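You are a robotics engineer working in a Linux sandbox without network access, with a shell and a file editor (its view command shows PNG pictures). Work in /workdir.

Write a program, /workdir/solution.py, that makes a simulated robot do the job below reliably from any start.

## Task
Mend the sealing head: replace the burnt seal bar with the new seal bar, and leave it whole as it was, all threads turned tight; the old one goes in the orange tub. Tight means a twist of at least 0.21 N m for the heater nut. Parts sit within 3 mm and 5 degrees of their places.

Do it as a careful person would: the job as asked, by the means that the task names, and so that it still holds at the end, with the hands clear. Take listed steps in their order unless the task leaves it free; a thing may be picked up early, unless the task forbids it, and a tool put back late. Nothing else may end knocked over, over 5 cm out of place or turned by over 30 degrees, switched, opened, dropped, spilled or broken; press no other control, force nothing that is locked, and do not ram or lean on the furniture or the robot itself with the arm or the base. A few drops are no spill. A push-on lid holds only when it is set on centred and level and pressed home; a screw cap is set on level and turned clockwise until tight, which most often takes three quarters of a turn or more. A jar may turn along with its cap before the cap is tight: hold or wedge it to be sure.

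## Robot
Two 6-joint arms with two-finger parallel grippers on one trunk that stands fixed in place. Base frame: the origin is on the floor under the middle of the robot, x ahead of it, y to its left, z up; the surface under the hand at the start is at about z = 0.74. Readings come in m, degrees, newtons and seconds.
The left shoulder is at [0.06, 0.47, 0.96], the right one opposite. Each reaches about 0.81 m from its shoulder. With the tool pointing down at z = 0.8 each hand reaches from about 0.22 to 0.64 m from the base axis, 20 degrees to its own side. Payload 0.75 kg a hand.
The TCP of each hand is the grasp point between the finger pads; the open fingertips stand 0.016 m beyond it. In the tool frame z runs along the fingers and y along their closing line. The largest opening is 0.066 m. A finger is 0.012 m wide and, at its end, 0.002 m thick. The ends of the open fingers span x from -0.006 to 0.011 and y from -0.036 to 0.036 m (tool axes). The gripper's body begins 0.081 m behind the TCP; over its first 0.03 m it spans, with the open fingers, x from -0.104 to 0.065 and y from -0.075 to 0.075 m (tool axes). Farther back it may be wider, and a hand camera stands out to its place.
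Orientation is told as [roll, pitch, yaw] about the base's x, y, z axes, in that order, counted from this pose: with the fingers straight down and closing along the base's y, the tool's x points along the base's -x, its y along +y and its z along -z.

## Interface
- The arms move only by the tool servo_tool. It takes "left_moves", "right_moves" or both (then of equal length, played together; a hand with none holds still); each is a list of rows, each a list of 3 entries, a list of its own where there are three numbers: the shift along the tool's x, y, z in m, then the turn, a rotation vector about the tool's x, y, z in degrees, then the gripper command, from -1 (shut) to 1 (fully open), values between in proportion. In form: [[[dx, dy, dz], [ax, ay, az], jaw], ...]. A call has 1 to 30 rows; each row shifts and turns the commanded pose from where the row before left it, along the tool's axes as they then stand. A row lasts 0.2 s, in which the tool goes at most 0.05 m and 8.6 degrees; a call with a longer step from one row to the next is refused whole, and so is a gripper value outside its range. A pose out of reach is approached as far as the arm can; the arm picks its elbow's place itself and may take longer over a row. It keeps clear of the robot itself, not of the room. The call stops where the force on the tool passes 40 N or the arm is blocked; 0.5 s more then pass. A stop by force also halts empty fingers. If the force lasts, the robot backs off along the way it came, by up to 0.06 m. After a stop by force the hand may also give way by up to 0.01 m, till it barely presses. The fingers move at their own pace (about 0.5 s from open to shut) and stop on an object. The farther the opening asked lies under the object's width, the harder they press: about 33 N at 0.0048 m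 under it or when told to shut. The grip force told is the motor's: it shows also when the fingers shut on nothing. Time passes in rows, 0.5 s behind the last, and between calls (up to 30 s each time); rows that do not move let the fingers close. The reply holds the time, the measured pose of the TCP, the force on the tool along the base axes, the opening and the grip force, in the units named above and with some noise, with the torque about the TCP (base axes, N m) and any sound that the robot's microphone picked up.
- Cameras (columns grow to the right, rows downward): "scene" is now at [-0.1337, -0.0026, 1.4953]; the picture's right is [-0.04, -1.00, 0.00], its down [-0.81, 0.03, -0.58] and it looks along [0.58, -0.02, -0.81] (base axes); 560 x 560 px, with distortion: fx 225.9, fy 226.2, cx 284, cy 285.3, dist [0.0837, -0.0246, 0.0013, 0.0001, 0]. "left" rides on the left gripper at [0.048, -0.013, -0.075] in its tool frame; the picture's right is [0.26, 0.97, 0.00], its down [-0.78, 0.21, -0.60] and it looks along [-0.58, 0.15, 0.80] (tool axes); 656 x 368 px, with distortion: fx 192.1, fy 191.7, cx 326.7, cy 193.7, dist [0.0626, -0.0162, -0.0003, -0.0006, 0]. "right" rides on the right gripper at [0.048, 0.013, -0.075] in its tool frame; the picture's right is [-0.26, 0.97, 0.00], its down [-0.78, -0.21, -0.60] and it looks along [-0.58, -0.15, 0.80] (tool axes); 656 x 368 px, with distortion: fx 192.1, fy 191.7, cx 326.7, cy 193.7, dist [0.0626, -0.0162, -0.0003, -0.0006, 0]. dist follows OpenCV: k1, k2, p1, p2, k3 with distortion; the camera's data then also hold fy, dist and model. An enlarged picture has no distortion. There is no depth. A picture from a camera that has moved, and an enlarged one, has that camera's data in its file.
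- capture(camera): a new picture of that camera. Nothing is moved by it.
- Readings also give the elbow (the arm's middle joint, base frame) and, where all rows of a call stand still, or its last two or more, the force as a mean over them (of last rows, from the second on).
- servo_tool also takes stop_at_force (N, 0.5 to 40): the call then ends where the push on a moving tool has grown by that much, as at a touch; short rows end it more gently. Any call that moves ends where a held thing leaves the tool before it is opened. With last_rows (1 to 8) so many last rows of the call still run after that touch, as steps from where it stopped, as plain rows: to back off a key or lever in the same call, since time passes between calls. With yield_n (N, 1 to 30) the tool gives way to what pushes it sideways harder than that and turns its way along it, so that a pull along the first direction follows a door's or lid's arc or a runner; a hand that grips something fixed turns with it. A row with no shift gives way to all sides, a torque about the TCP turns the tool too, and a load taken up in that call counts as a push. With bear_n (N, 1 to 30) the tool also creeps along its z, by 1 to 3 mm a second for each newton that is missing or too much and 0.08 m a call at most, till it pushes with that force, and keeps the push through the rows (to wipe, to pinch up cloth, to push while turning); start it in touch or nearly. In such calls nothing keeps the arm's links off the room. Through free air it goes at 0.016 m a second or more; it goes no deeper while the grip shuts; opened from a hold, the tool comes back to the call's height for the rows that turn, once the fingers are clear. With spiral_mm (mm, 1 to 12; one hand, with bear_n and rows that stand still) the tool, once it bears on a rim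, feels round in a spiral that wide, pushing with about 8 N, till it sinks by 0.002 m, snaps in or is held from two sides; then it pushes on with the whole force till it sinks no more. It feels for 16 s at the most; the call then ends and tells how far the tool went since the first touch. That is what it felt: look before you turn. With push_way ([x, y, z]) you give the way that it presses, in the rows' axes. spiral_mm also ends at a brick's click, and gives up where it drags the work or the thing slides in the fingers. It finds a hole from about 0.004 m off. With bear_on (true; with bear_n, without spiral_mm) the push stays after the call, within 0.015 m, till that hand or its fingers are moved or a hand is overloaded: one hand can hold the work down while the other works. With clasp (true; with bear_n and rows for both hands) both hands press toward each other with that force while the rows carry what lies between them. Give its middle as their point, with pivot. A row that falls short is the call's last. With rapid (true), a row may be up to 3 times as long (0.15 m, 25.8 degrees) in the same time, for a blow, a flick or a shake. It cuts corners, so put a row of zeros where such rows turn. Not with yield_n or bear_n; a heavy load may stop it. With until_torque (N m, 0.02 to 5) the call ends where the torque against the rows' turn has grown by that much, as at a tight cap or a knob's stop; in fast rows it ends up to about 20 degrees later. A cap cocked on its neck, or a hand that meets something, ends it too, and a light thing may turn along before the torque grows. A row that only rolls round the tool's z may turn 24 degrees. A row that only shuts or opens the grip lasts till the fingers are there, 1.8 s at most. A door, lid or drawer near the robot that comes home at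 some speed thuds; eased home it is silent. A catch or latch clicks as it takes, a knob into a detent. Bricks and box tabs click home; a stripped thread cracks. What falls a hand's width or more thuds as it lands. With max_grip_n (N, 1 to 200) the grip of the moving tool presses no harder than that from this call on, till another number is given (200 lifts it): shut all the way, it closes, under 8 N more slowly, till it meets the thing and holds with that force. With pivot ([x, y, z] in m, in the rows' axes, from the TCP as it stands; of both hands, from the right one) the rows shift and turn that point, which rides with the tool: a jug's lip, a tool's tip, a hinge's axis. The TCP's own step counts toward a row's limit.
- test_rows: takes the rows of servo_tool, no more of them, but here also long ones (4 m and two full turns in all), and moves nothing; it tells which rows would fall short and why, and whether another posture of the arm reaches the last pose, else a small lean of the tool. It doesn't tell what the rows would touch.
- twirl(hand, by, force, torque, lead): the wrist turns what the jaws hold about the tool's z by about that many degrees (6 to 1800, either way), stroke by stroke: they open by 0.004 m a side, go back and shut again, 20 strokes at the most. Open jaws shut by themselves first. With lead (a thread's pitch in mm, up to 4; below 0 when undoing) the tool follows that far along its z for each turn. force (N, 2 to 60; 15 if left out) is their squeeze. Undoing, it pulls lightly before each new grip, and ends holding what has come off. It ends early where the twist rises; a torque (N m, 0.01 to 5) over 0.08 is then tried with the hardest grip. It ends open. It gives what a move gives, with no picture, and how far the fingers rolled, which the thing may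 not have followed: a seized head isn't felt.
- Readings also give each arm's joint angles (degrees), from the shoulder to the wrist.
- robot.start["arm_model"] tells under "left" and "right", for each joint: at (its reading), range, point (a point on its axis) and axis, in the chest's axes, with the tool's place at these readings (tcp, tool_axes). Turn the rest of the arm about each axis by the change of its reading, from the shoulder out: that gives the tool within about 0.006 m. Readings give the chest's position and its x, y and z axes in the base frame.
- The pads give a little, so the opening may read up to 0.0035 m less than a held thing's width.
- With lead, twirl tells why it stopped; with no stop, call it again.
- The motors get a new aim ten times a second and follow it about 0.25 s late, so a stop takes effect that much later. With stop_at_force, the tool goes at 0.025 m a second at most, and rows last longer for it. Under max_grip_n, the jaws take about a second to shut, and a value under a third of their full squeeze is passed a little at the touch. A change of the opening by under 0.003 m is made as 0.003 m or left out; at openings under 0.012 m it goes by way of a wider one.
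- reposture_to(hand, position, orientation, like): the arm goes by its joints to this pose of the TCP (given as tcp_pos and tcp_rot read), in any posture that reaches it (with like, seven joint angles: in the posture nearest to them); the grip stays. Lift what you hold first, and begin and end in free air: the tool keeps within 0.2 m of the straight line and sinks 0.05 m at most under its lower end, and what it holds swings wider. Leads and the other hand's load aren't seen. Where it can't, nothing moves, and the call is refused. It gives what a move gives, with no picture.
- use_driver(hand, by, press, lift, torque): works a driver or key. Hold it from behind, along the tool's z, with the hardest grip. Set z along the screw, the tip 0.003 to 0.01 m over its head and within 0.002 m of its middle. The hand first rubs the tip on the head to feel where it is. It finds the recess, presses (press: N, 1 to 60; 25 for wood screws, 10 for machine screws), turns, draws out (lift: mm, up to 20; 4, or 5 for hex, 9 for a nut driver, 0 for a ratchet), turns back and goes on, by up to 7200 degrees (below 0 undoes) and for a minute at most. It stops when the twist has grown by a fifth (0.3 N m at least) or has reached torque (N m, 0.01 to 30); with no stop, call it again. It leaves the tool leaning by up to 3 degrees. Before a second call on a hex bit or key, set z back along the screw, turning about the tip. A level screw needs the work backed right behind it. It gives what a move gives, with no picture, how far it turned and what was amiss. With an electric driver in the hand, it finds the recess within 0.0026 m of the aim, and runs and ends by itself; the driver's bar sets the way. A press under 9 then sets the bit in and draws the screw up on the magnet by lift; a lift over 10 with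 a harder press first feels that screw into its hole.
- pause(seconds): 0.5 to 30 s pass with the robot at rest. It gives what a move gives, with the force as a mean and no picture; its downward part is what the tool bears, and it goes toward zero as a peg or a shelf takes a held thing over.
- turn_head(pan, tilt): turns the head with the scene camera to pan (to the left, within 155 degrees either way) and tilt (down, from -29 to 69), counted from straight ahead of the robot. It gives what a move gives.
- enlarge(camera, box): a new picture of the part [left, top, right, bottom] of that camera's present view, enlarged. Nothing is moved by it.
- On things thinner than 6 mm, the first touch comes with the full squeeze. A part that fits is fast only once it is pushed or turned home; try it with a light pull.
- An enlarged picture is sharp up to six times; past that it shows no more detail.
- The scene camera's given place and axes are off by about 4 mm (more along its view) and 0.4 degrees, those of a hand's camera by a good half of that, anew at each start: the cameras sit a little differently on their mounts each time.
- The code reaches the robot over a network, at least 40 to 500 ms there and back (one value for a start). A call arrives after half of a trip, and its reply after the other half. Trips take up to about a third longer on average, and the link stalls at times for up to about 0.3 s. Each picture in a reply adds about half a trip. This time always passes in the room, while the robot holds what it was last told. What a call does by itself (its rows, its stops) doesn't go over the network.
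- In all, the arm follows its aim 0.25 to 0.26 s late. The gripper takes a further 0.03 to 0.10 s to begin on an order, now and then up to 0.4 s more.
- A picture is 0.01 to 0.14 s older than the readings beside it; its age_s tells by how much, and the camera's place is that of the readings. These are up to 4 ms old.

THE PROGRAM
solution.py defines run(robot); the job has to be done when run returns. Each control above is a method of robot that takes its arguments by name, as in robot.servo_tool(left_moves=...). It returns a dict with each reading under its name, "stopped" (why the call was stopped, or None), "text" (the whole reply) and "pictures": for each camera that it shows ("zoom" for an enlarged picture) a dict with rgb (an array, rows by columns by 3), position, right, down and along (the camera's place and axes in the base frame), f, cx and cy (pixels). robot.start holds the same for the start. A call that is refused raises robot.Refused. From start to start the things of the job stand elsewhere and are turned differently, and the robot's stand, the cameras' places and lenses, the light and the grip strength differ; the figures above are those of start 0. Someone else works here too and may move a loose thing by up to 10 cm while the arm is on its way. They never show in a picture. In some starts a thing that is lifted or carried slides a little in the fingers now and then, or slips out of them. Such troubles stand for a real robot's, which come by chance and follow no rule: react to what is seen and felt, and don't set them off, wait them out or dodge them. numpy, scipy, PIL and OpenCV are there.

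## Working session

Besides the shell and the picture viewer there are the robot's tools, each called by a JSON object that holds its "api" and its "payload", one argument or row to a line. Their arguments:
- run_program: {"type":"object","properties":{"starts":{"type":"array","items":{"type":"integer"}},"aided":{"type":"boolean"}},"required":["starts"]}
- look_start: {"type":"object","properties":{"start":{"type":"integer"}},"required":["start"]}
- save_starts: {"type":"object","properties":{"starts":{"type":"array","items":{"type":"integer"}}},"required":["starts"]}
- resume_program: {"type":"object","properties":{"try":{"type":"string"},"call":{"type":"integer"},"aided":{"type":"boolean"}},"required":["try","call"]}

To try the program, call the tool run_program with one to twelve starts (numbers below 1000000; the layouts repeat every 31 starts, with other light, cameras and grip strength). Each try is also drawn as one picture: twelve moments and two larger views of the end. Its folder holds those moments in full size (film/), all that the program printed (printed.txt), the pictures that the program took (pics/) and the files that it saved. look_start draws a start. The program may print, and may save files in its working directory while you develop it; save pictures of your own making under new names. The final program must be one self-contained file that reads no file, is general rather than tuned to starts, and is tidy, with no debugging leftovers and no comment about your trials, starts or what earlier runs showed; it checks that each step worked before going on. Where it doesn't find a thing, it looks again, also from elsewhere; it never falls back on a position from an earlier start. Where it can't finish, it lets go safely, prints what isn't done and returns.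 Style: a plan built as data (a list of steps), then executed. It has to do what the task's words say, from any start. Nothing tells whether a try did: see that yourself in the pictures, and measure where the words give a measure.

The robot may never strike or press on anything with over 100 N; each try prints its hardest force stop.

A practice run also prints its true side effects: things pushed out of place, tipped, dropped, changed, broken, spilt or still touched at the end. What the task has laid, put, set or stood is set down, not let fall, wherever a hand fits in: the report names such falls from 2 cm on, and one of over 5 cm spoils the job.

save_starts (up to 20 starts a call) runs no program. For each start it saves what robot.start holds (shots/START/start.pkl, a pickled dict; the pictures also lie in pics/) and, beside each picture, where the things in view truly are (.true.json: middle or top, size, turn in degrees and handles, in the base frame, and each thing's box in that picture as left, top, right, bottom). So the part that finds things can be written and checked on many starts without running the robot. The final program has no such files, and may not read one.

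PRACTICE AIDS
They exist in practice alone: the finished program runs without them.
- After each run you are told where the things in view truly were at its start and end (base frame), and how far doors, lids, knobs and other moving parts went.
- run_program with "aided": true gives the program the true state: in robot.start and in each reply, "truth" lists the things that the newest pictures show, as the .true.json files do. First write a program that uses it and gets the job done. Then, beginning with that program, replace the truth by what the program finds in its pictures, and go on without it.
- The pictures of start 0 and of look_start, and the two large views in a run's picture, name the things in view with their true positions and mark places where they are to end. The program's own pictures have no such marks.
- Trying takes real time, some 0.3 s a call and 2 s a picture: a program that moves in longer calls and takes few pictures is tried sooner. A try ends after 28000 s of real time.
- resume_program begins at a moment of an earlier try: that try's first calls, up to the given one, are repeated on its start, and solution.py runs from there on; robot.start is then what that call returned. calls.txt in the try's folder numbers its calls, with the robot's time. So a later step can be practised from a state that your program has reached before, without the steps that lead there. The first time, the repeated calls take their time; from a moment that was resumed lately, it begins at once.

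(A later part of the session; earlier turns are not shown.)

```bash
cd /workdir && wc -l src/*.py && cat src/h_plan.py && cat src/g_moves.py
```

```text
   86 src/a_geom.py
  226 src/b_arm.py
  183 src/c_sight.py
  128 src/d_shapes.py
   82 src/e_survey.py
  170 src/f_job.py
  273 src/g_moves.py
  195 src/h_plan.py
 1343 total
# ---------------------------------------------------------------- steps

def measure_cameras(job):
    """The fingertips in each hand camera's picture show how that camera sits on its mount."""
    for arm in job.arms.values():
        job.stand_back(arm)
        tips = fingertips(arm.width())
        view = arm.view(apply(arm.pose(), np.vstack([solid.points[:4] for solid in tips])), 45)
        T, score = fit(view, arm.pose(), tips, [0.004] * 6, (30, 20, 12, 6, 3, 3))
        if score < 0.4:
            raise Trouble(f"the {arm.side} fingertips do not show")
        arm.mount_shift = inv(T) @ arm.pose() @ arm.mount_shift


def clear_workplace(job, bar):
    job.survey()
    job.locate(bar)
    if job.clutter is False:
        job.clutter = (job.chart.ground == 0) & ~job.covered([job.head, job.tub, bar])
    if norm(bar.pose[:2, 3] - WORKPLACE) < 0.16:
        lay_aside(job, fetch(job, bar))


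def worst_reach(job, T):
    """The longest way from a shoulder to the head's middle or to the nut on its side."""
    points = apply(T, [[-STUD_X, 0, 0], [0, 0, 0], [STUD_X, 0, 0]])[:, :2]
    ways = np.array([norm(points - arm.chain.shoulder[:2]) for arm in job.arms.values()])
    return max(ways[:, 1].max(), ways.min(0).max())


def draw_near(job):
    job.survey()
    start, chart = job.head.pose, job.chart
    if worst_reach(job, start) < 0.565:
        return
    clearance, inland = chart.clearance(job.corners(job.head)), chart.distances(chart.top)
    foot = apply(start, [[x, y, 0] for x in np.linspace(-0.085, 0.085, 9) for y in (-0.048, 0.048)])

    def cost(T):
        shift = T[:3, 3] - start[:3, 3]
        room = chart.read(clearance, foot + np.linspace(0.2, 1, 9)[:, None, None] * shift).min()
        edge = chart.read(inland, T[None, None, :3, 3]).min()
        return 0.1 * norm(shift) + np.maximum(0, [worst_reach(job, T) - 0.552, 0.015 - room, 0.07 - edge]) @ [1, 3, 0.7]

    drag_head(job, min((level(*(WORKPLACE + [dx, dy]), TABLE, yaw_of(start)) for dx in np.arange(-0.06, 0.05, 0.005)
                        for dy in np.arange(-0.04, 0.041, 0.005)), key=cost))
    if worst_reach(job, job.head.pose) > 0.578:
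        raise Trouble("the head is not yet within reach")


def fetch(job, part, arm=None):
    """Get a part into a hand, from wherever it is now; return that arm."""
    holder = job.holder(part)
    if holder:
        job.look_at_load(holder)
        return holder
    job.survey()
    if part.fitted:
        arm = arm or job.nearest_arm(job.seat(part))
        pick_from_head(job, arm, part)
    else:
        job.locate(part)
        arm = arm or job.nearest_arm(part.pose)
        pick_from_table(job, arm, part)
    return arm


def lay_aside(job, arm):
    if job.chart is None:
        job.survey()
    set_down(job, arm, free_spot(job, arm, arm.load))


def undo(job, nut):
    if not nut.fitted or nut.rise > nut.thread - 0.002:
        return
    job.survey()
    arm = job.nearest_arm(job.seat(nut))
    reach_for(job, arm, nut)
    spin(job, arm, nut, 2 * np.pi * ((nut.thread - nut.rise) / PITCH + 1.5))
    let_go_of(job, arm, nut)
    if nut.rise < nut.thread - 0.003:
        raise Trouble(f"the {nut.name} is still on its thread")
    nut.rise = nut.thread


def take_off(job, part):
    if part.thread:
        undo(job, part)
    if part.fitted or job.holder(part):
        lay_aside(job, fetch(job, part, None if part.thread else job.arms["right"]))
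    else:
        job.survey()
        job.locate(part)


def scrap(job, part):
    job.survey()
    arm = fetch(job, part, job.nearest_arm(job.tub.pose) if part.fitted else None)
    carry_over(arm, handiest(arm, job.tub.pose))
    job.look_at(arm, job.tub, WIDE)
    set_down(job, arm, handiest(arm, at_height(job.tub.pose, TABLE + 0.003)))


def put_on(job, part):
    arm = fetch(job, part)
    for _ in range(2):
        if not sits_square(arm):
            lay_aside(job, arm)
            arm = fetch(job, part)
    insert(job, arm)
    job.look_at_seat(arm, part)


def run_down(job, nut):
    arm = job.nearest_arm(job.seat(nut))
    reach_for(job, arm, nut)
    spin(job, arm, nut, -1950 * DEG)
    let_go_of(job, arm, nut)


def tighten(job, nut):
    arm = job.nearest_arm(job.seat(nut))
    reach_for(job, arm, nut)
    for stroke in range(3):
        wind_back(job, arm, nut, 160 * DEG)
        arm.grip(0)
        while arm.joints()[5] > -150 * DEG and abs(arm.get("wrist_torque")[2]) < 0.36:
            arm.play([((0, 0, 0), (0, 0, (8 if abs(arm.get("wrist_torque")[2]) < 0.13 else 3) * DEG)), STILL, STILL])
            print(arm.get("wrist_torque")[2], "%.1f %.1f" % (arm.joints()[5] / DEG, arm.lag()[5] / DEG), job.reading.get("sound"),
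                  [(t["yaw"], t["tilt"]) for t in job.reading.get("truth", []) if t["name"][:4] == "head" or t["name"][:4] == "heat"])
        if abs(arm.get("wrist_torque")[2]) >= 0.36:
            break
    let_go_of(job, arm, nut)


def push_back(job):
    job.survey()
    if job.home is not None:
        drag_head(job, job.home)
    job.survey()


PLAN = [
    ("measure the hand cameras", measure_cameras),
    ("clear the workplace", clear_workplace, "new bar"),
    ("draw the head between the arms", draw_near),
    ("undo the left nut", undo, "left nut"),
    ("take off the left nut", take_off, "left nut"),
    ("undo the right nut", undo, "right nut"),
    ("take off the right nut", take_off, "right nut"),
    ("lift off the heater block", take_off, "heater block"),
    ("put the burnt bar in the tub", scrap, "burnt bar"),
    ("lay in the new bar", put_on, "new bar"),
    ("set the heater block back", put_on, "heater block"),
    ("set the right nut on its stud", put_on, "right nut"),
    ("run the right nut down", run_down, "right nut"),
    ("set the left nut on its stud", put_on, "left nut"),
    ("run the left nut down", run_down, "left nut"),
    ("tighten the left nut", tighten, "left nut"),
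    ("tighten the right nut", tighten, "right nut"),
    ("tighten the left nut", tighten, "left nut"),
    ("push the head back to its place", push_back),
]


def recover(job):
    """After a trouble: note what has slipped out, let go of what was only gripped, and get the hands clear."""
    job.chart = None
    for arm in job.arms.values():
        if arm.load and abs(arm.width() - arm.gauge) > 0.003:
            arm.load = None
        if not arm.load and arm.opening == 0:
            release(arm)
        job.stand_back(arm)


def attempt(job, action, things):
    for count in range(4):
        try:
            if count:
                recover(job)
            action(job, *things)
            return True
        except (Trouble, job.robot.Refused) as trouble:
            print(f"  trouble: {trouble}")
    return False


def run(robot):
    job = Job(robot)
    for words, action, *names in PLAN:
        print(words)
        if not attempt(job, action, [job.things[name] for name in names]):
            return print("not done")
# ---------------------------------------------------------------- handling

LONGEST = 0.583          # the arm's span, shoulder to wrist, at which it still works well
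CARRYING = 0.095         # a part's underside at this height clears the head
CLEARANCE = 0.0096       # of the open fingers around a part, both sides together
STROKE, PITCH = 330 * DEG, 0.00125
TIGHT = 0.33             # N m


def grasp_for(arm, poses, height, yaws=(0, np.pi)):
    """The tool's pose on a thing that is to be held at all these poses: upright, or leaning to reach."""
    def cost(option):
        yaw, pitch, roll = option
        G = grip_on(np.eye(4), height, yaw) @ pose(R=turn([roll, pitch, 0]))
        short = max(arm.chain.span(T @ G) for T in poses) - LONGEST
        return 40 * max(0, short) + abs(pitch) + 3 * abs(roll) + 0.3 * abs(np.sin(yaw)), G

    def handiness(option):
        return option[0] + 0.05 * sum(arm.chain.posture(T @ option[1])[5] ** 2 for T in poses)

    leans = [(pitch * DEG, roll * DEG) for pitch in range(-36, 37, 3) for roll in (0, -8, 8)]
    return min((min((cost((yaw, *lean)) for lean in leans), key=lambda option: option[0]) for yaw in yaws),
               key=handiness)[1]


def close_in(arm, target, look, distances=(0.085, 0.03)):
    """Go to the pose that `target` gives, looking from each of two distances on the way."""
    for distance, spread in zip(distances, (WIDE, NARROW)):
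        arm.move(backed(target(), distance))
        look(spread)
    arm.move(target(), 0.01)
    arm.settle(target(), 0.001)


def close_in_on_seat(job, arm, part, G):
    job.make_way_for(arm)
    arm.opening = part.width + CLEARANCE
    close_in(arm, lambda: raised(job.seat(part), part.rise) @ G, lambda spread: job.look_at_head(arm, spread),
             (0.15 - part.seat[2] - part.grip, max(0.03, 0.1 - part.seat[2] - part.grip)))


def check_width(arm, width, name):
    if abs(arm.width() - width) > 0.003:
        raise Trouble(f"the {name} is not between the fingers")


def take_hold(arm, part, G, T):
    """Shut the fingers on the part that lies at T, with the grasp G."""
    width = 2 * part.length if abs(G[0, 1]) > 0.7 and not part.thread else part.width
    slip = (inv(arm.pose()) @ T @ G)[:3, 3] * [1, 0, 1]
    across = G[:3, :3].T @ np.round(G[:3, 1])
    arm.grip(0)
    check_width(arm, width, part.name)
    arm.held = pose(slip, turn(np.cross(across, [0, 1, 0]))) @ inv(G)


def lift(job, arm, part):
    """Raise the gripped part, high enough to pass the head if that is near, and see how it sits in the hand."""
    arm.load, arm.gauge, part.fitted, part.pose = part, arm.width(), False, None
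    T = arm.pose() @ arm.held
    height = TABLE + (CARRYING if norm(T[:2, 3] - job.head.pose[:2, 3]) < 0.3 else 0.04)
    top = raised(arm.pose(), height - T[2, 3])
    arm.move(top, 0.005)
    if top[2, 3] - arm.pose()[2, 3] > 0.005:
        arm.move(top, 0.005)
    job.look_at_load(arm)


def pick_from_table(job, arm, part, destination=None):
    yaws = np.arange(0, 360, 15 if part.thread else 90 if part.length < 0.032 else 180) * DEG
    G = grasp_for(arm, [part.pose] + ([] if destination is None else [destination]), part.grip, yaws)
    job.make_way_for(arm)
    arm.opening = 0.066 if abs(G[0, 1]) > 0.7 and not part.thread else part.width + 0.02
    close_in(arm, lambda: part.pose @ G, lambda spread: job.look_at(arm, part, spread))
    take_hold(arm, part, G, part.pose)
    lift(job, arm, part)


def pick_from_head(job, arm, part):
    """Take a part out of the head, if a light pull shows it to be free."""
    G = grasp_for(arm, [job.seat(part)], part.grip)
    close_in_on_seat(job, arm, part, G)
    take_hold(arm, part, G, raised(job.seat(part), part.rise))
    start = arm.pose()
    arm.move(raised(start, 0.016), 0.004, free=False)
    if arm.pose()[2, 3] < start[2, 3] + 0.006:
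        part.rise /= 2
        raise Trouble(f"the {part.name} is stuck in the head")
    part.rise = 0.0
    lift(job, arm, part)


def handiest(arm, T):
    """Among the turns of T that look alike for the held part, the one that twists the wrist least."""
    poses = [T @ level(0, 0, 0, yaw) for yaw in np.arange(arm.load.repeats) * 2 * np.pi / arm.load.repeats]
    return min(poses, key=lambda T: abs(arm.chain.posture(T @ inv(arm.held))[5]) + 20 * max(
        0, arm.chain.span(T @ inv(arm.held)) - LONGEST))


def free_spot(job, arm, part):
    """A pose on open ground, well within the arm's reach and near the workplace."""
    chart, options = job.chart, []
    points = chart.points[::3, ::3]
    reach, distance = norm(points[..., :2] - arm.chain.shoulder[:2]), norm(points[..., :2] - WORKPLACE)
    excess = np.maximum(0, [reach - 0.46, 0.3 - reach, points[..., 0] - 0.47, 0.2 - distance]).sum(0)
    for yaw in np.arange(0, 180, 30) * DEG:
        end = part.length * np.array([np.cos(yaw), np.sin(yaw), 0])
        room = np.min([chart.read(chart.room, points + k * end) for k in (-1, 0, 1)], 0)
        cost = distance + 4 * excess + 12 * np.maximum(0, 0.05 - room)
        x, y, _ = points[np.unravel_index(cost.argmin(), cost.shape)]
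        on_board = not chart.green[tuple(chart.cells([x, y]).round().astype(int)[::-1])]
        T = handiest(arm, level(x, y, TABLE + 0.008 * on_board, yaw))
        options.append((cost.min() + 0.01 * abs(arm.chain.posture(T @ inv(arm.held))[5]), T))
    return min(options, key=lambda option: option[0])[1]


def check_load(arm):
    check_width(arm, arm.gauge, arm.load.name)


def carry_over(arm, T):
    """Bring the held part over T without lowering it."""
    height = (arm.pose() @ arm.held)[2, 3]
    arm.move(at_height(T, max(height, T[2, 3] + 0.03)) @ inv(arm.held), 0.025)
    check_load(arm)


def release(arm):
    arm.relax()
    arm.grip(min(0.066, arm.width() + CLEARANCE))
    arm.load = None


def set_down(job, arm, T):
    """Stand the held part at T, and see that it stays there."""
    part, job.chart = arm.load, None
    carry_over(arm, T)
    job.look_at_load(arm)
    arm.move(raised(T, -0.004) @ inv(arm.held), 0.012, free=False)
    check_load(arm)
    T = arm.pose() @ arm.held
    release(arm)
    part.pose = level(*T[:3, 3], yaw_of(T))
    arm.move(backed(arm.pose(), 0.035), 0.01)
    job.look_at(arm, part, NARROW)


def sits_square(arm):
    """Whether the held part is fit to be put into the head."""
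    return (tilt_of(arm.held) < 6 * DEG and abs(arm.held[0, 3]) < 0.005
            and abs(arm.held[2, 3] - arm.load.grip) < 0.0065 and abs(arm.gauge - arm.load.width) < 0.003)


def way_in(job, arm):
    """The turn of the held part in its seat.

    A nut tips easily about the fingers' closing line. That line is laid along the arm, the way
    that the hand is pushed when it meets something.
    """
    part, seat = arm.load, job.seat(arm.load)
    if not part.thread:
        return inv(seat) @ handiest(arm, seat)

    def cost(twist):
        tool = seat @ twist @ inv(arm.held)
        return abs(np.cos(arm.chain.posture(tool)[5])) - tool[:2, 0] @ (seat - job.head.pose)[:2, 3]

    return min((level(0, 0, 0, yaw) for yaw in np.arange(0, 360, 10) * DEG), key=cost)


def insert(job, arm):
    """Lower the held part into its place in the head, and let it go once it is seen to be there."""
    part, twist = arm.load, way_in(job, arm)

    def tool(height, aside=(0, 0)):
        return job.seat(part) @ twist @ pose((*aside, height)) @ inv(arm.held)

    def height():
        return (arm.pose() @ arm.held)[2, 3] - job.seat(part)[2, 3]

    def look():
        job.look_at_load(arm)
        job.look_at_head(arm, NARROW)

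    carry_over(arm, job.seat(part) @ twist)
    job.look_at_head(arm, WIDE)
    for aside in 0.001 * np.array([(0, 0), (0, 0), (1, 0), (-1, 0), (0, 1), (0, -1)]):
        arm.move(tool(part.entry + 0.008), 0.01)
        look()
        if not sits_square(arm):
            break
        arm.settle(tool(part.entry + 0.005, aside), 0.0005)
        arm.move(tool(part.entry - 0.007, aside), 0.003, free=False)
        if height() < part.entry - 0.0035:
            arm.move(tool(part.thread - 0.003), 0.004, free=False)
        arm.relax()
        look()
        if height() < part.thread + 0.0035:
            release(arm)
            part.fitted, part.rise, job.chart = True, part.thread, None
            return arm.move(backed(arm.pose(), 0.03), 0.008)
        arm.move(raised(arm.pose(), part.entry + 0.006 - height()), 0.004)
    raise Trouble(f"the {part.name} does not go in")


def centre_on(job, arm, nut):
    """Bring the open fingers round a nut on its stud, so that it lies on the wrist's axis."""
    sits = job.look_at_seat(arm, nut)
    nut.rise = np.clip((nut.rise + sits[2, 3]) / 2, 0, nut.thread)
    x, y, _ = apply(job.seat(nut), sits[:3, 3])
    target = grip_on(level(x, y, job.seat(nut)[2, 3]), turning_height(nut), yaw_of(arm.pose()) + np.pi)
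    arm.settle(target, 0.0008, 0.0015, 3)
    arm.relax()


def turning_height(nut):
    """The grasp point's height over the seat, at which the fingertips clear the block's top plate."""
    return 0.0245 + 0.6 * nut.rise


def wind_back(job, arm, nut, to):
    arm.relax()
    arm.roll(to, nut.width + CLEARANCE, until_torque=0.3)
    centre_on(job, arm, nut)


def reach_for(job, arm, nut):
    close_in_on_seat(job, arm, nut, grasp_for(arm, [job.seat(nut)], turning_height(nut) - nut.rise))
    job.chart = None


def spin(job, arm, nut, angle):
    """Turn a nut by strokes of the wrist, anticlockwise for an angle over 0."""
    strokes = int(np.ceil(abs(angle) / STROKE))
    half, lead = angle / strokes / 2, PITCH * angle / strokes / (2 * np.pi)
    for _ in range(strokes):
        wind_back(job, arm, nut, -half)
        arm.roll(half, 0, 0.002 - lead)
        check_width(arm, nut.width, nut.name)
        nut.rise = np.clip(nut.rise + lead, 0, nut.thread)


def let_go_of(job, arm, nut):
    """Open the fingers, see how high the nut stands on its stud, and draw the hand back."""
    release(arm)
    nut.rise = np.clip(job.look_at_seat(arm, nut)[2, 3], 0, nut.thread)
    arm.move(backed(arm.pose(), 0.025), 0.008)


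def drag_head(job, goal):
    """Slide the head over the table by its heater block, bearing part of its weight."""
    block = job.things["heater block"]
    arm = job.nearest_arm(job.head.pose, goal)
    G = grasp_for(arm, [job.seat(block), goal @ pose(block.seat)], block.grip + 0.002)
    close_in_on_seat(job, arm, block, G)
    job.home, job.chart = job.head.pose if job.home is None else job.home, None
    arm.grip(0)
    check_width(arm, block.width, block.name)
    held = inv(arm.pose()) @ job.head.pose
    arm.follow([raised(arm.command, 0.014), raised(arm.command, 0.028)])
    for _ in range(6):
        rest = goal[:2, 3] - job.head.pose[:2, 3]
        if norm(rest) < 0.006:
            break
        steps = np.linspace(0, 1, int(norm(rest) / 0.008) + 2)[1:]
        arm.follow([pose(np.r_[share * rest, 0]) @ arm.command for share in steps])
        T = arm.pose() @ held
        job.head.pose = level(*T[:2, 3], TABLE, yaw_of(T))
    release(arm)
    arm.move(backed(arm.pose(), 0.05), 0.01)
    job.look_at_head(arm, WIDE)
```

```bash
cd /workdir && cat src/a_geom.py src/b_arm.py src/f_job.py
```

```text
"""Mend the sealing head: swap the burnt seal bar for the new one and put the head together again.

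The head is drawn to a place that both arms reach, taken apart, rebuilt and pushed back. Things are
found by colour from above, then measured by fitting their outlines in enlarged hand-camera
pictures; the same fits correct the arms' readings. The job is the list PLAN at the end.
Units are metres and radians unless a name or a comment says otherwise.
"""
from dataclasses import dataclass

import cv2
import numpy as np
from scipy.optimize import least_squares
from scipy.spatial import ConvexHull
from scipy.spatial.transform import Rotation

TABLE = 0.74
DEG = np.pi / 180
DOWN = np.diag([-1.0, 1.0, -1.0])


class Trouble(Exception):
    """A step did not work."""


# ---------------------------------------------------------------- poses

def turn(vector):
    return Rotation.from_rotvec(vector).as_matrix()


def rotvec(R):
    return Rotation.from_matrix(R[:3, :3]).as_rotvec()


def pose(p=(0, 0, 0), R=np.eye(3)):
    T = np.eye(4)
    T[:3, :3], T[:3, 3] = R, p
    return T


def level(x, y, z, yaw=0.0):
    return pose((x, y, z), turn([0, 0, yaw]))


def inv(T):
    return pose(-T[:3, :3].T @ T[:3, 3], T[:3, :3].T)


def apply(T, points):
    return np.asarray(points, float) @ T[:3, :3].T + T[:3, 3]


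def raised(T, dz):
    return pose((0, 0, dz)) @ T


def backed(T, distance):
    """A tool's pose drawn back along its fingers."""
    return T @ pose((0, 0, -distance))


def at_height(T, z):
    return raised(T, z - T[2, 3])


def yaw_of(T):
    return np.arctan2(T[1, 0], T[0, 0])


def tilt_of(T):
    return np.arccos(min(1.0, abs(T[2, 2])))


def wrap(angle):
    return (angle + np.pi) % (2 * np.pi) - np.pi


def gap(A, B):
    """The shift and the turn, in base axes, that take B to A."""
    return np.r_[A[:3, 3] - B[:3, 3], rotvec(A[:3, :3] @ B[:3, :3].T)]


def norm(v):
    return np.linalg.norm(v, axis=-1)


# ---------------------------------------------------------------- arms

STILL = ((0, 0, 0), (0, 0, 0))
FINEST = 0.0004          # the size of a pixel on a thing; finer pictures only add knurls and grain


class Chain:
    """Kinematics of one arm, from the model that the robot gives."""
    JOINTS = [0, 1, 3, 4, 5, 6]

    def __init__(self, model, chest):
        axes = np.array(model["axis"])[self.JOINTS]
        mirror = -np.sign(axes[0, 2])
        self.signs = np.array([mirror, 1, 1, mirror, 1, mirror])
        self.axes = axes * (self.signs / norm(axes))[:, None]
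        self.zero = self.angles(model["at"])
        self.points = np.array(model["point"])[self.JOINTS] + chest
        self.tool = pose(np.array(model["tcp"]) + chest, turn(rotvec(np.array(model["tool_axes"]).T)))
        self.shoulder = self.points[1]

    def angles(self, readings):
        """Joint angles, counted the same way round on both arms."""
        return np.array(readings)[self.JOINTS] * self.signs * DEG

    def forward(self, q):
        """The tool's pose and the Jacobian."""
        T, lines = np.eye(4), []
        for point, axis, R in zip(self.points, self.axes, turn(self.axes * (q - self.zero)[:, None])):
            lines.append((apply(T, point), T[:3, :3] @ axis))
            T = T @ pose(point - R @ point, R)
        T = T @ self.tool
        points, axes = np.array(lines).transpose(1, 0, 2)
        return T, np.c_[np.cross(axes, T[:3, 3] - points), axes].T

    def fk(self, q):
        return self.forward(q)[0]

    def ik(self, T, q):
        q = np.array(q, float)
        for _ in range(40):
            F, J = self.forward(q)
            error = gap(T, F)
            if np.abs(error).max() < 1e-6:
                break
            step = np.linalg.solve(J.T @ J + 1e-6 * np.eye(6), J.T @ error)
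            q += step * min(1, 0.5 / np.abs(step).max())
        return q

    def posture(self, T):
        """Elbow-up joint angles for a pose that points roughly down."""
        dx, dy = T[:2, 3] - self.shoulder[:2]
        bearing = -np.arctan2(dy, dx)
        q = np.array([bearing, 0.3, 1.3, 0, 1.4, 0])
        q[5] = wrap(yaw_of(T) - yaw_of(self.fk(q)))
        q = self.ik(T, q)
        q[5] = wrap(q[5])
        return q

    def span(self, T):
        """How far the wrist is from the shoulder at this pose."""
        return norm(T[:3, 3] - 0.2 * T[:3, 2] - self.shoulder)


class Arm:
    """One arm. Its poses are true ones: the readings corrected by joint offsets found by sight.

    Friction leaves each joint behind its command by a lag that depends on the way it last moved.
    The lags are learnt from every move and added to the next commands.
    """
    LAG_PER_REACH = np.array([[0, -1.8, 0, 0, 0, 0], [0, -4.5, 0, 0, 0, 0]]) * DEG

    def __init__(self, job, side):
        self.job, self.side = job, side
        start = job.reading
        self.chain = Chain(start["arm_model"][side], np.array(start["chest position"]))
        self.command = self.first_command()
        self.opening = 0.066
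        self.offsets = np.zeros(6)
        self.lags = np.array([[0.15, -0.1, 0.3, 0.2, 0.2, 0.25], [-0.15, -2.6, -0.3, -0.2, -0.3, -0.25]]) * DEG
        self.lens = View(start["pictures"][side])
        self.mount = inv(self.read()) @ self.lens.pose
        self.mount_shift = np.eye(4)
        self.sighted = False
        self.load, self.held, self.gauge = None, None, 0.0

    def first_command(self):
        """At the start the tool is told to point straight down, and the shoulder sags under that."""
        q = self.joints()
        T, J = self.chain.forward(q)
        q[1] += J[3:, 1] @ rotvec(DOWN @ T[:3, :3].T)
        return pose(self.chain.fk(q)[:3, 3], DOWN)

    def get(self, name):
        return np.array(self.job.reading[f"{self.side}_{name}"])

    def read(self):
        return pose(self.get("tcp_pos"), Rotation.from_euler("xyz", self.get("tcp_rot") * DEG).as_matrix() @ DOWN)

    def joints(self):
        return self.chain.ik(self.read(), self.chain.angles(self.get("joint angles")))

    def pose(self):
        return self.chain.fk(self.joints() + self.offsets)

    def width(self):
        return float(self.get("grip_width"))

    def lag_table(self, q):
        reach = norm(self.chain.fk(q)[:2, 3] - self.chain.shoulder[:2])
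        return self.lags + self.LAG_PER_REACH * (reach - 0.55)

    def lag(self):
        q = self.joints()
        return self.chain.ik(self.command, q) - q

    def play(self, rows, **options):
        """Play rows of (shift, turn); tell whether they ran to their end."""
        jaw = float(np.clip(self.opening / 0.033 - 1, -1, 1))
        for i in range(0, len(rows), 30):
            moves = [[list(map(float, shift)), [float(a / DEG) for a in by], jaw] for shift, by in rows[i:i + 30]]
            if self.job.call("servo_tool", **{self.side + "_moves": moves}, **options)["stopped"]:
                self.command = self.read()
                return False
        for shift, by in rows:
            self.command = self.command @ pose(shift, turn(by))
        return True

    def follow(self, poses, **options):
        """Command these poses, in the frame of the readings, one after the other."""
        rows, A = [], self.command
        for B in poses:
            step = inv(A) @ B
            shift, by = step[:3, 3], rotvec(step)
            n = int(max(norm(shift) / 0.048, norm(by) / (8.4 * DEG))) + 1
            rows += [(turn(by * i / n).T @ shift / n, by / n) for i in range(n)]
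            A = B
        return self.play(rows, **options)

    def move(self, T, pace=0.03, free=True):
        """Go to a true pose along a straight line, `pace` metres a row; only a free move must get there."""
        chain, q0 = self.chain, self.joints()
        start = chain.fk(q0 + self.offsets)
        q1 = chain.posture(T) - self.offsets
        if abs(wrap(q1[5] - q0[5])) < 0.1:
            q1[5] = q0[5] + wrap(q1[5] - q0[5])
        if norm(gap(chain.fk(q1 + self.offsets), T)) > 0.002:
            raise Trouble(f"the {self.side} arm does not reach there")
        n = int(max(norm(gap(T, start)[:3]) / pace, norm(gap(T, start)[3:]) / (8 * DEG),
                    abs(q1[5] - q0[5] - q1[0] + q0[0]) / (8 * DEG))) + 1
        lag, q, way, poses = self.lag(), q0, np.zeros(6), []
        for s in np.arange(1, n + 1) / n:
            between = q0 + s * (q1 - q0) + self.offsets
            F = pose(start[:3, 3] + s * (T[:3, 3] - start[:3, 3]), chain.fk(between)[:3, :3])
            step = chain.ik(F, between) - self.offsets - q
            moving = np.abs(step) > 0.1 * DEG / n
            way = np.where(moving, np.sign(step), way)
            before, lag = lag, np.where(moving, np.where(step > 0, *self.lag_table(q + step)), lag)
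            if not poses and np.abs(lag - before).max() > 0.5 * DEG:
                poses.append(chain.fk(q + before + 0.85 * (lag - before)))
            q = q + step
            poses.append(chain.fk(q + lag))
        done = self.follow(poses)
        if free:
            if not done or norm(gap(self.pose(), T)[:3]) > 0.03:
                raise Trouble(f"the {self.side} arm was stopped on its way")
            self.learn(q0, way)

    def learn(self, q0, way):
        q, lag = self.joints(), self.lag()
        table = self.lag_table(q)
        for j in np.flatnonzero((q - q0) * way > 0.2 * DEG):
            k = int(way[j] < 0)
            surprise = np.clip(lag[j] - table[k, j], -1.5 * DEG, 1.5 * DEG)
            self.lags[[k, 1 - k], j] += np.array([0.6, 0.4]) * surprise

    def settle(self, T, across=0.0006, along=0.002, tries=6):
        """Creep up to a true pose; the stiffly running waist and shoulder rest where they can."""
        chain = self.chain
        weights = 1 / np.array([3e-4, 3e-4, 6e-4, 0.5 * DEG, 0.5 * DEG, 0.3 * DEG])
        for _ in range(tries):
            q = self.joints()
            F, J = chain.forward(q + self.offsets)
            error = gap(T, F)
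            if norm(error[:2]) < across and abs(error[2]) < along and abs(error[5]) < 0.4 * DEG \
                    and norm(error[3:5]) < DEG:
                return True
            if abs(error[2]) < along / 2:
                error[2] = 0
            free = np.abs(np.linalg.solve(J, error)) > np.array([0.12, 0.45, 0, 0, 0, 0]) * DEG
            step = np.zeros(6)
            step[free] = np.linalg.lstsq(weights[:, None] * J[:, free], weights * error, rcond=None)[0]
            way = np.sign(step) * (np.abs(step) > 0.06 * DEG)
            lag, (forth, back) = self.lag(), 0.8 * self.lag_table(q)
            lag = np.where(way > 0, np.maximum(lag, forth), np.where(way < 0, np.minimum(lag, back), lag))
            if not self.follow([chain.fk(q + step * np.abs(way) + lag)]):
                break
            self.learn(q, way)
        return False

    def relax(self):
        """Command the middle of the friction band, so that the arm neither pushes nor creeps."""
        q = self.joints()
        self.follow([self.chain.fk(q + self.lag_table(q).mean(0))])

    def grip(self, opening):
        self.opening = opening
        self.play([STILL])

    def roll(self, to, opening, sink=0.0, pace=24 * DEG, **options):
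        """Set the fingers, then turn the wrist alone; its angle grows anticlockwise as seen from above."""
        angle = to - self.joints()[5] - self.lag()[5]
        n = int(abs(angle) / pace + 0.01) + 1
        rows = [STILL] * (opening != self.opening) + [((0, 0, sink / n), (0, 0, -angle / n))] * n
        self.opening = opening
        return self.play(rows, **options)

    def view(self, points, margin):
        """An enlarged picture of where these points should be, placed by the true pose."""
        tool = self.pose()
        self.lens.pose = tool @ self.mount_shift @ self.mount
        view = self.job.enlarge(self.side, self.lens, points, margin)
        view.pose = tool @ self.mount_shift @ inv(self.read()) @ view.pose
        view.shrink(min(1, apply(inv(view.pose), points)[:, 2].mean() / view.f[0] / FINEST))
        return view


# ---------------------------------------------------------------- looking

WORKPLACE = np.array([0.36, 0.0])
WIDE, NARROW = 0.17, 0.05


def grip_on(T, height, yaw=0.0):
    return T @ level(0, 0, height, yaw) @ pose(R=DOWN)


class Job:
    """The robot and what it knows of the table."""

    def __init__(self, robot):
        self.robot, self.reading = robot, robot.start
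        self.arms = {side: Arm(self, side) for side in ("left", "right")}
        self.lens = View(robot.start["pictures"]["scene"])
        self.things = make_things()
        self.head, self.tub = self.things["head"], self.things["tub"]
        self.chart, self.clutter, self.home = None, False, None

    def call(self, name, **arguments):
        reply = getattr(self.robot, name)(**arguments)
        if "left_tcp_pos" in reply:
            self.reading = reply
        return reply

    def enlarge(self, camera, lens, points, margin):
        uv = lens.pixels(apply(inv(lens.pose), points))
        lo = np.clip(uv.min(0) - margin, 0, lens.size - 30)
        hi = np.clip(uv.max(0) + margin, lo + 30, lens.size)
        reply = self.call("enlarge", camera=camera, box=[int(k) for k in (*lo, *hi)])
        return View(reply["pictures"]["zoom"])

    def solids(self, thing):
        """A thing's shape; for the head, with the parts that are in it now."""
        if thing is not self.head:
            return thing.solids
        block = self.things["heater block"]
        parts = [solid for part in self.things.values() if part.fitted
                 for solid in placed(part.solids, raised(pose(part.seat), part.rise), seen=part is block)]
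        return CARRIER + parts + ([] if block.fitted else POCKET)

    def corners(self, thing):
        return apply(thing.pose, corners_of(self.solids(thing)))

    def seat(self, part):
        return self.head.pose @ pose(part.seat)

    def holder(self, part):
        return next((arm for arm in self.arms.values() if arm.load is part), None)

    def nearest_arm(self, *poses):
        return min(self.arms.values(), key=lambda arm: max(norm(T[:2, 3] - arm.chain.shoulder[:2]) for T in poses))

    def stand_back(self, arm):
        """Take the hand to its own side, out of the scene camera's view and the other arm's way."""
        rest = grip_on(level(0.28, 0.44 * np.sign(arm.chain.shoulder[1]), TABLE), 0.21)
        T = arm.pose()
        if norm(T[:2, 3] - rest[:2, 3]) > 0.04 or T[2, 3] < rest[2, 3] - 0.04:
            if T[2, 3] < TABLE + 0.12:
                arm.move(backed(T, TABLE + 0.13 - T[2, 3]), 0.015)
            arm.move(rest, 0.045)

    def make_way_for(self, arm):
        for other in self.arms.values():
            if other is not arm:
                self.stand_back(other)

    def survey(self):
        """Map the table, unless nothing has been moved since the last map."""
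        if self.chart:
            return
        for arm in self.arms.values():
            self.stand_back(arm)
        self.chart = Survey([self.enlarge("scene", self.lens, box(0.29, (y - 0.2, y + 0.2), (TABLE, TABLE + 0.05))
                                          + [0.46, 0, 0], 4) for y in Survey.STRIPS])
        self.locate(self.head)
        self.locate(self.tub)

    def covered(self, things):
        return np.any([self.chart.cover(self.corners(thing)) for thing in things] + [self.chart.top < 0], 0)

    def locate(self, thing):
        """Find a thing in the map. What a hand has measured stays, unless the thing has moved."""
        others = [other for other in self.things.values()
                  if thing.alone and other is not thing and other.pose is not None]
        T = self.chart.find(thing, self.solids(thing), self.covered(others) | self.clutter)
        if T is None and thing.pose is None:
            raise Trouble(f"the {thing.name} is not to be seen")
        if thing.pose is None:
            thing.pose = T
        elif T is not None:
            twist = wrap((yaw_of(T) - yaw_of(thing.pose)) * thing.repeats) / thing.repeats
            if norm(T[:2, 3] - thing.pose[:2, 3]) > 0.025 or abs(twist) > 12 * DEG:
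                thing.pose = level(*T[:3, 3], yaw_of(thing.pose) + twist)

    def picture(self, arm, T, solids, spread):
        """A hand camera's view of the solids at T, and these solids with what the hand hides of them."""
        view = arm.view(apply(T, corners_of([s for s in solids if s.channel])), 8 + 190 * spread)
        hand = fingers(arm.width()) + (placed(arm.load.solids, arm.held) if arm.load else [])
        return view, solids + placed(hand, inv(T) @ arm.pose())

    def look(self, arm, T, solids, slack, spread, twists=(0,)):
        """Measure a thing with a hand camera: its pose and the share of its outline that shows there."""
        view, solids = self.picture(arm, T, solids, spread)
        return search(view, T, solids, slack, spread, twists)

    def look_at(self, arm, thing, spread):
        """Measure a thing that lies loose."""
        wide = spread > NARROW
        slack = [0.02, 0.02, 0.01, 6 * DEG, 6 * DEG, 15 * DEG] if wide else [0.005] * 3 + [6 * DEG] * 3
        twists = np.array([0, -10, 10] if wide and thing.repeats < 3 else [0]) * DEG
        T, score = self.look(arm, thing.pose, thing.solids, slack, spread, twists)
        if score < 0.35:
            raise Trouble(f"the {thing.name} is not where it was")
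        middle = apply(T, [0, 0, 0.01])
        thing.pose = level(*middle[:2], middle[2] - 0.01, yaw_of(T))

    def look_at_head(self, arm, spread):
        """Measure the head. As it stands level on the table, it also shows the errors of the arm's readings."""
        old, tight = self.head.pose, arm.sighted
        view, solids = self.picture(arm, old, self.solids(self.head), spread)
        T, score = search(view, old, solids, [0.02, 0.02, 0.006, 2 * DEG, 2 * DEG, 10 * DEG], spread, SMALL_TWISTS)
        if score < 0.6 or not tight:
            other, better = search(view, old, solids, [0.03, 0.03, 0.015, 6 * DEG, 6 * DEG, 15 * DEG], WIDE,
                                   2 * SMALL_TWISTS)
            if better > score + 0.1 * tight - 0.05:
                T, score, tight = other, better, False
        if score < 0.4:
            raise Trouble("the head is not where it was")
        seen, q, before = inv(arm.pose()) @ T, arm.joints(), arm.offsets
        give = np.array([0.05, 0.05, 0.5] if tight else [0.008, 0.008, 0.03])

        def head(x):
            return level(*(old[:2, 3] + x[6:8]), TABLE, yaw_of(old) + x[8])

        def misses(x):
            return np.r_[gap(arm.chain.fk(q + x[:6]) @ seen, head(x)) / ([3e-4] * 3 + [0.004] * 3),
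                         (x[:6] - before) / ((0.5 if tight else 2.5) * DEG), x[:6] / (3 * DEG), x[6:] / give]

        x = least_squares(misses, np.r_[before, 0, 0, 0]).x
        arm.offsets, arm.sighted, self.head.pose = x[:6], True, head(x)

    def look_at_seat(self, arm, part):
        """Measure how a part sits in the head: its pose against its seat."""
        self.look_at_head(arm, WIDE)
        seat, spread = raised(self.seat(part), part.rise), 0.08
        slack = [0.002, 0.002, 0.006, DEG, DEG, DEG] if part.thread else [0.003, 0.003, 0.002] + [3 * DEG] * 3
        T, score = self.look(arm, seat, part.solids, slack, spread)
        if score < 0.35:
            raise Trouble(f"the {part.name} does not show in its place")
        return inv(self.seat(part)) @ T

    def look_at_load(self, arm):
        """Measure how the held part sits between the fingers."""
        tool, solids = arm.pose(), placed(arm.load.solids, arm.held, seen=True)
        view = arm.view(apply(tool, corners_of(solids)), 22)
        solids += fingers(arm.width())
        slack = [0.006, 0.002, 0.006, 0.4 * DEG, (4 if arm.load.thread else 8) * DEG, 0.4 * DEG]
        T, score = search(view, tool, solids, slack, 0.08)
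        for pitch in np.array([10, -10, 20, -20]) * DEG:
            if score < 0.6:
                T, score = max((T, score), search(view, tool @ pose(R=turn([0, pitch, 0])), solids, slack, 0.08),
                               key=lambda result: result[1])
        if score < 0.35:
            raise Trouble(f"the {arm.load.name} does not show in the hand")
        arm.held = inv(tool) @ T @ arm.held
```

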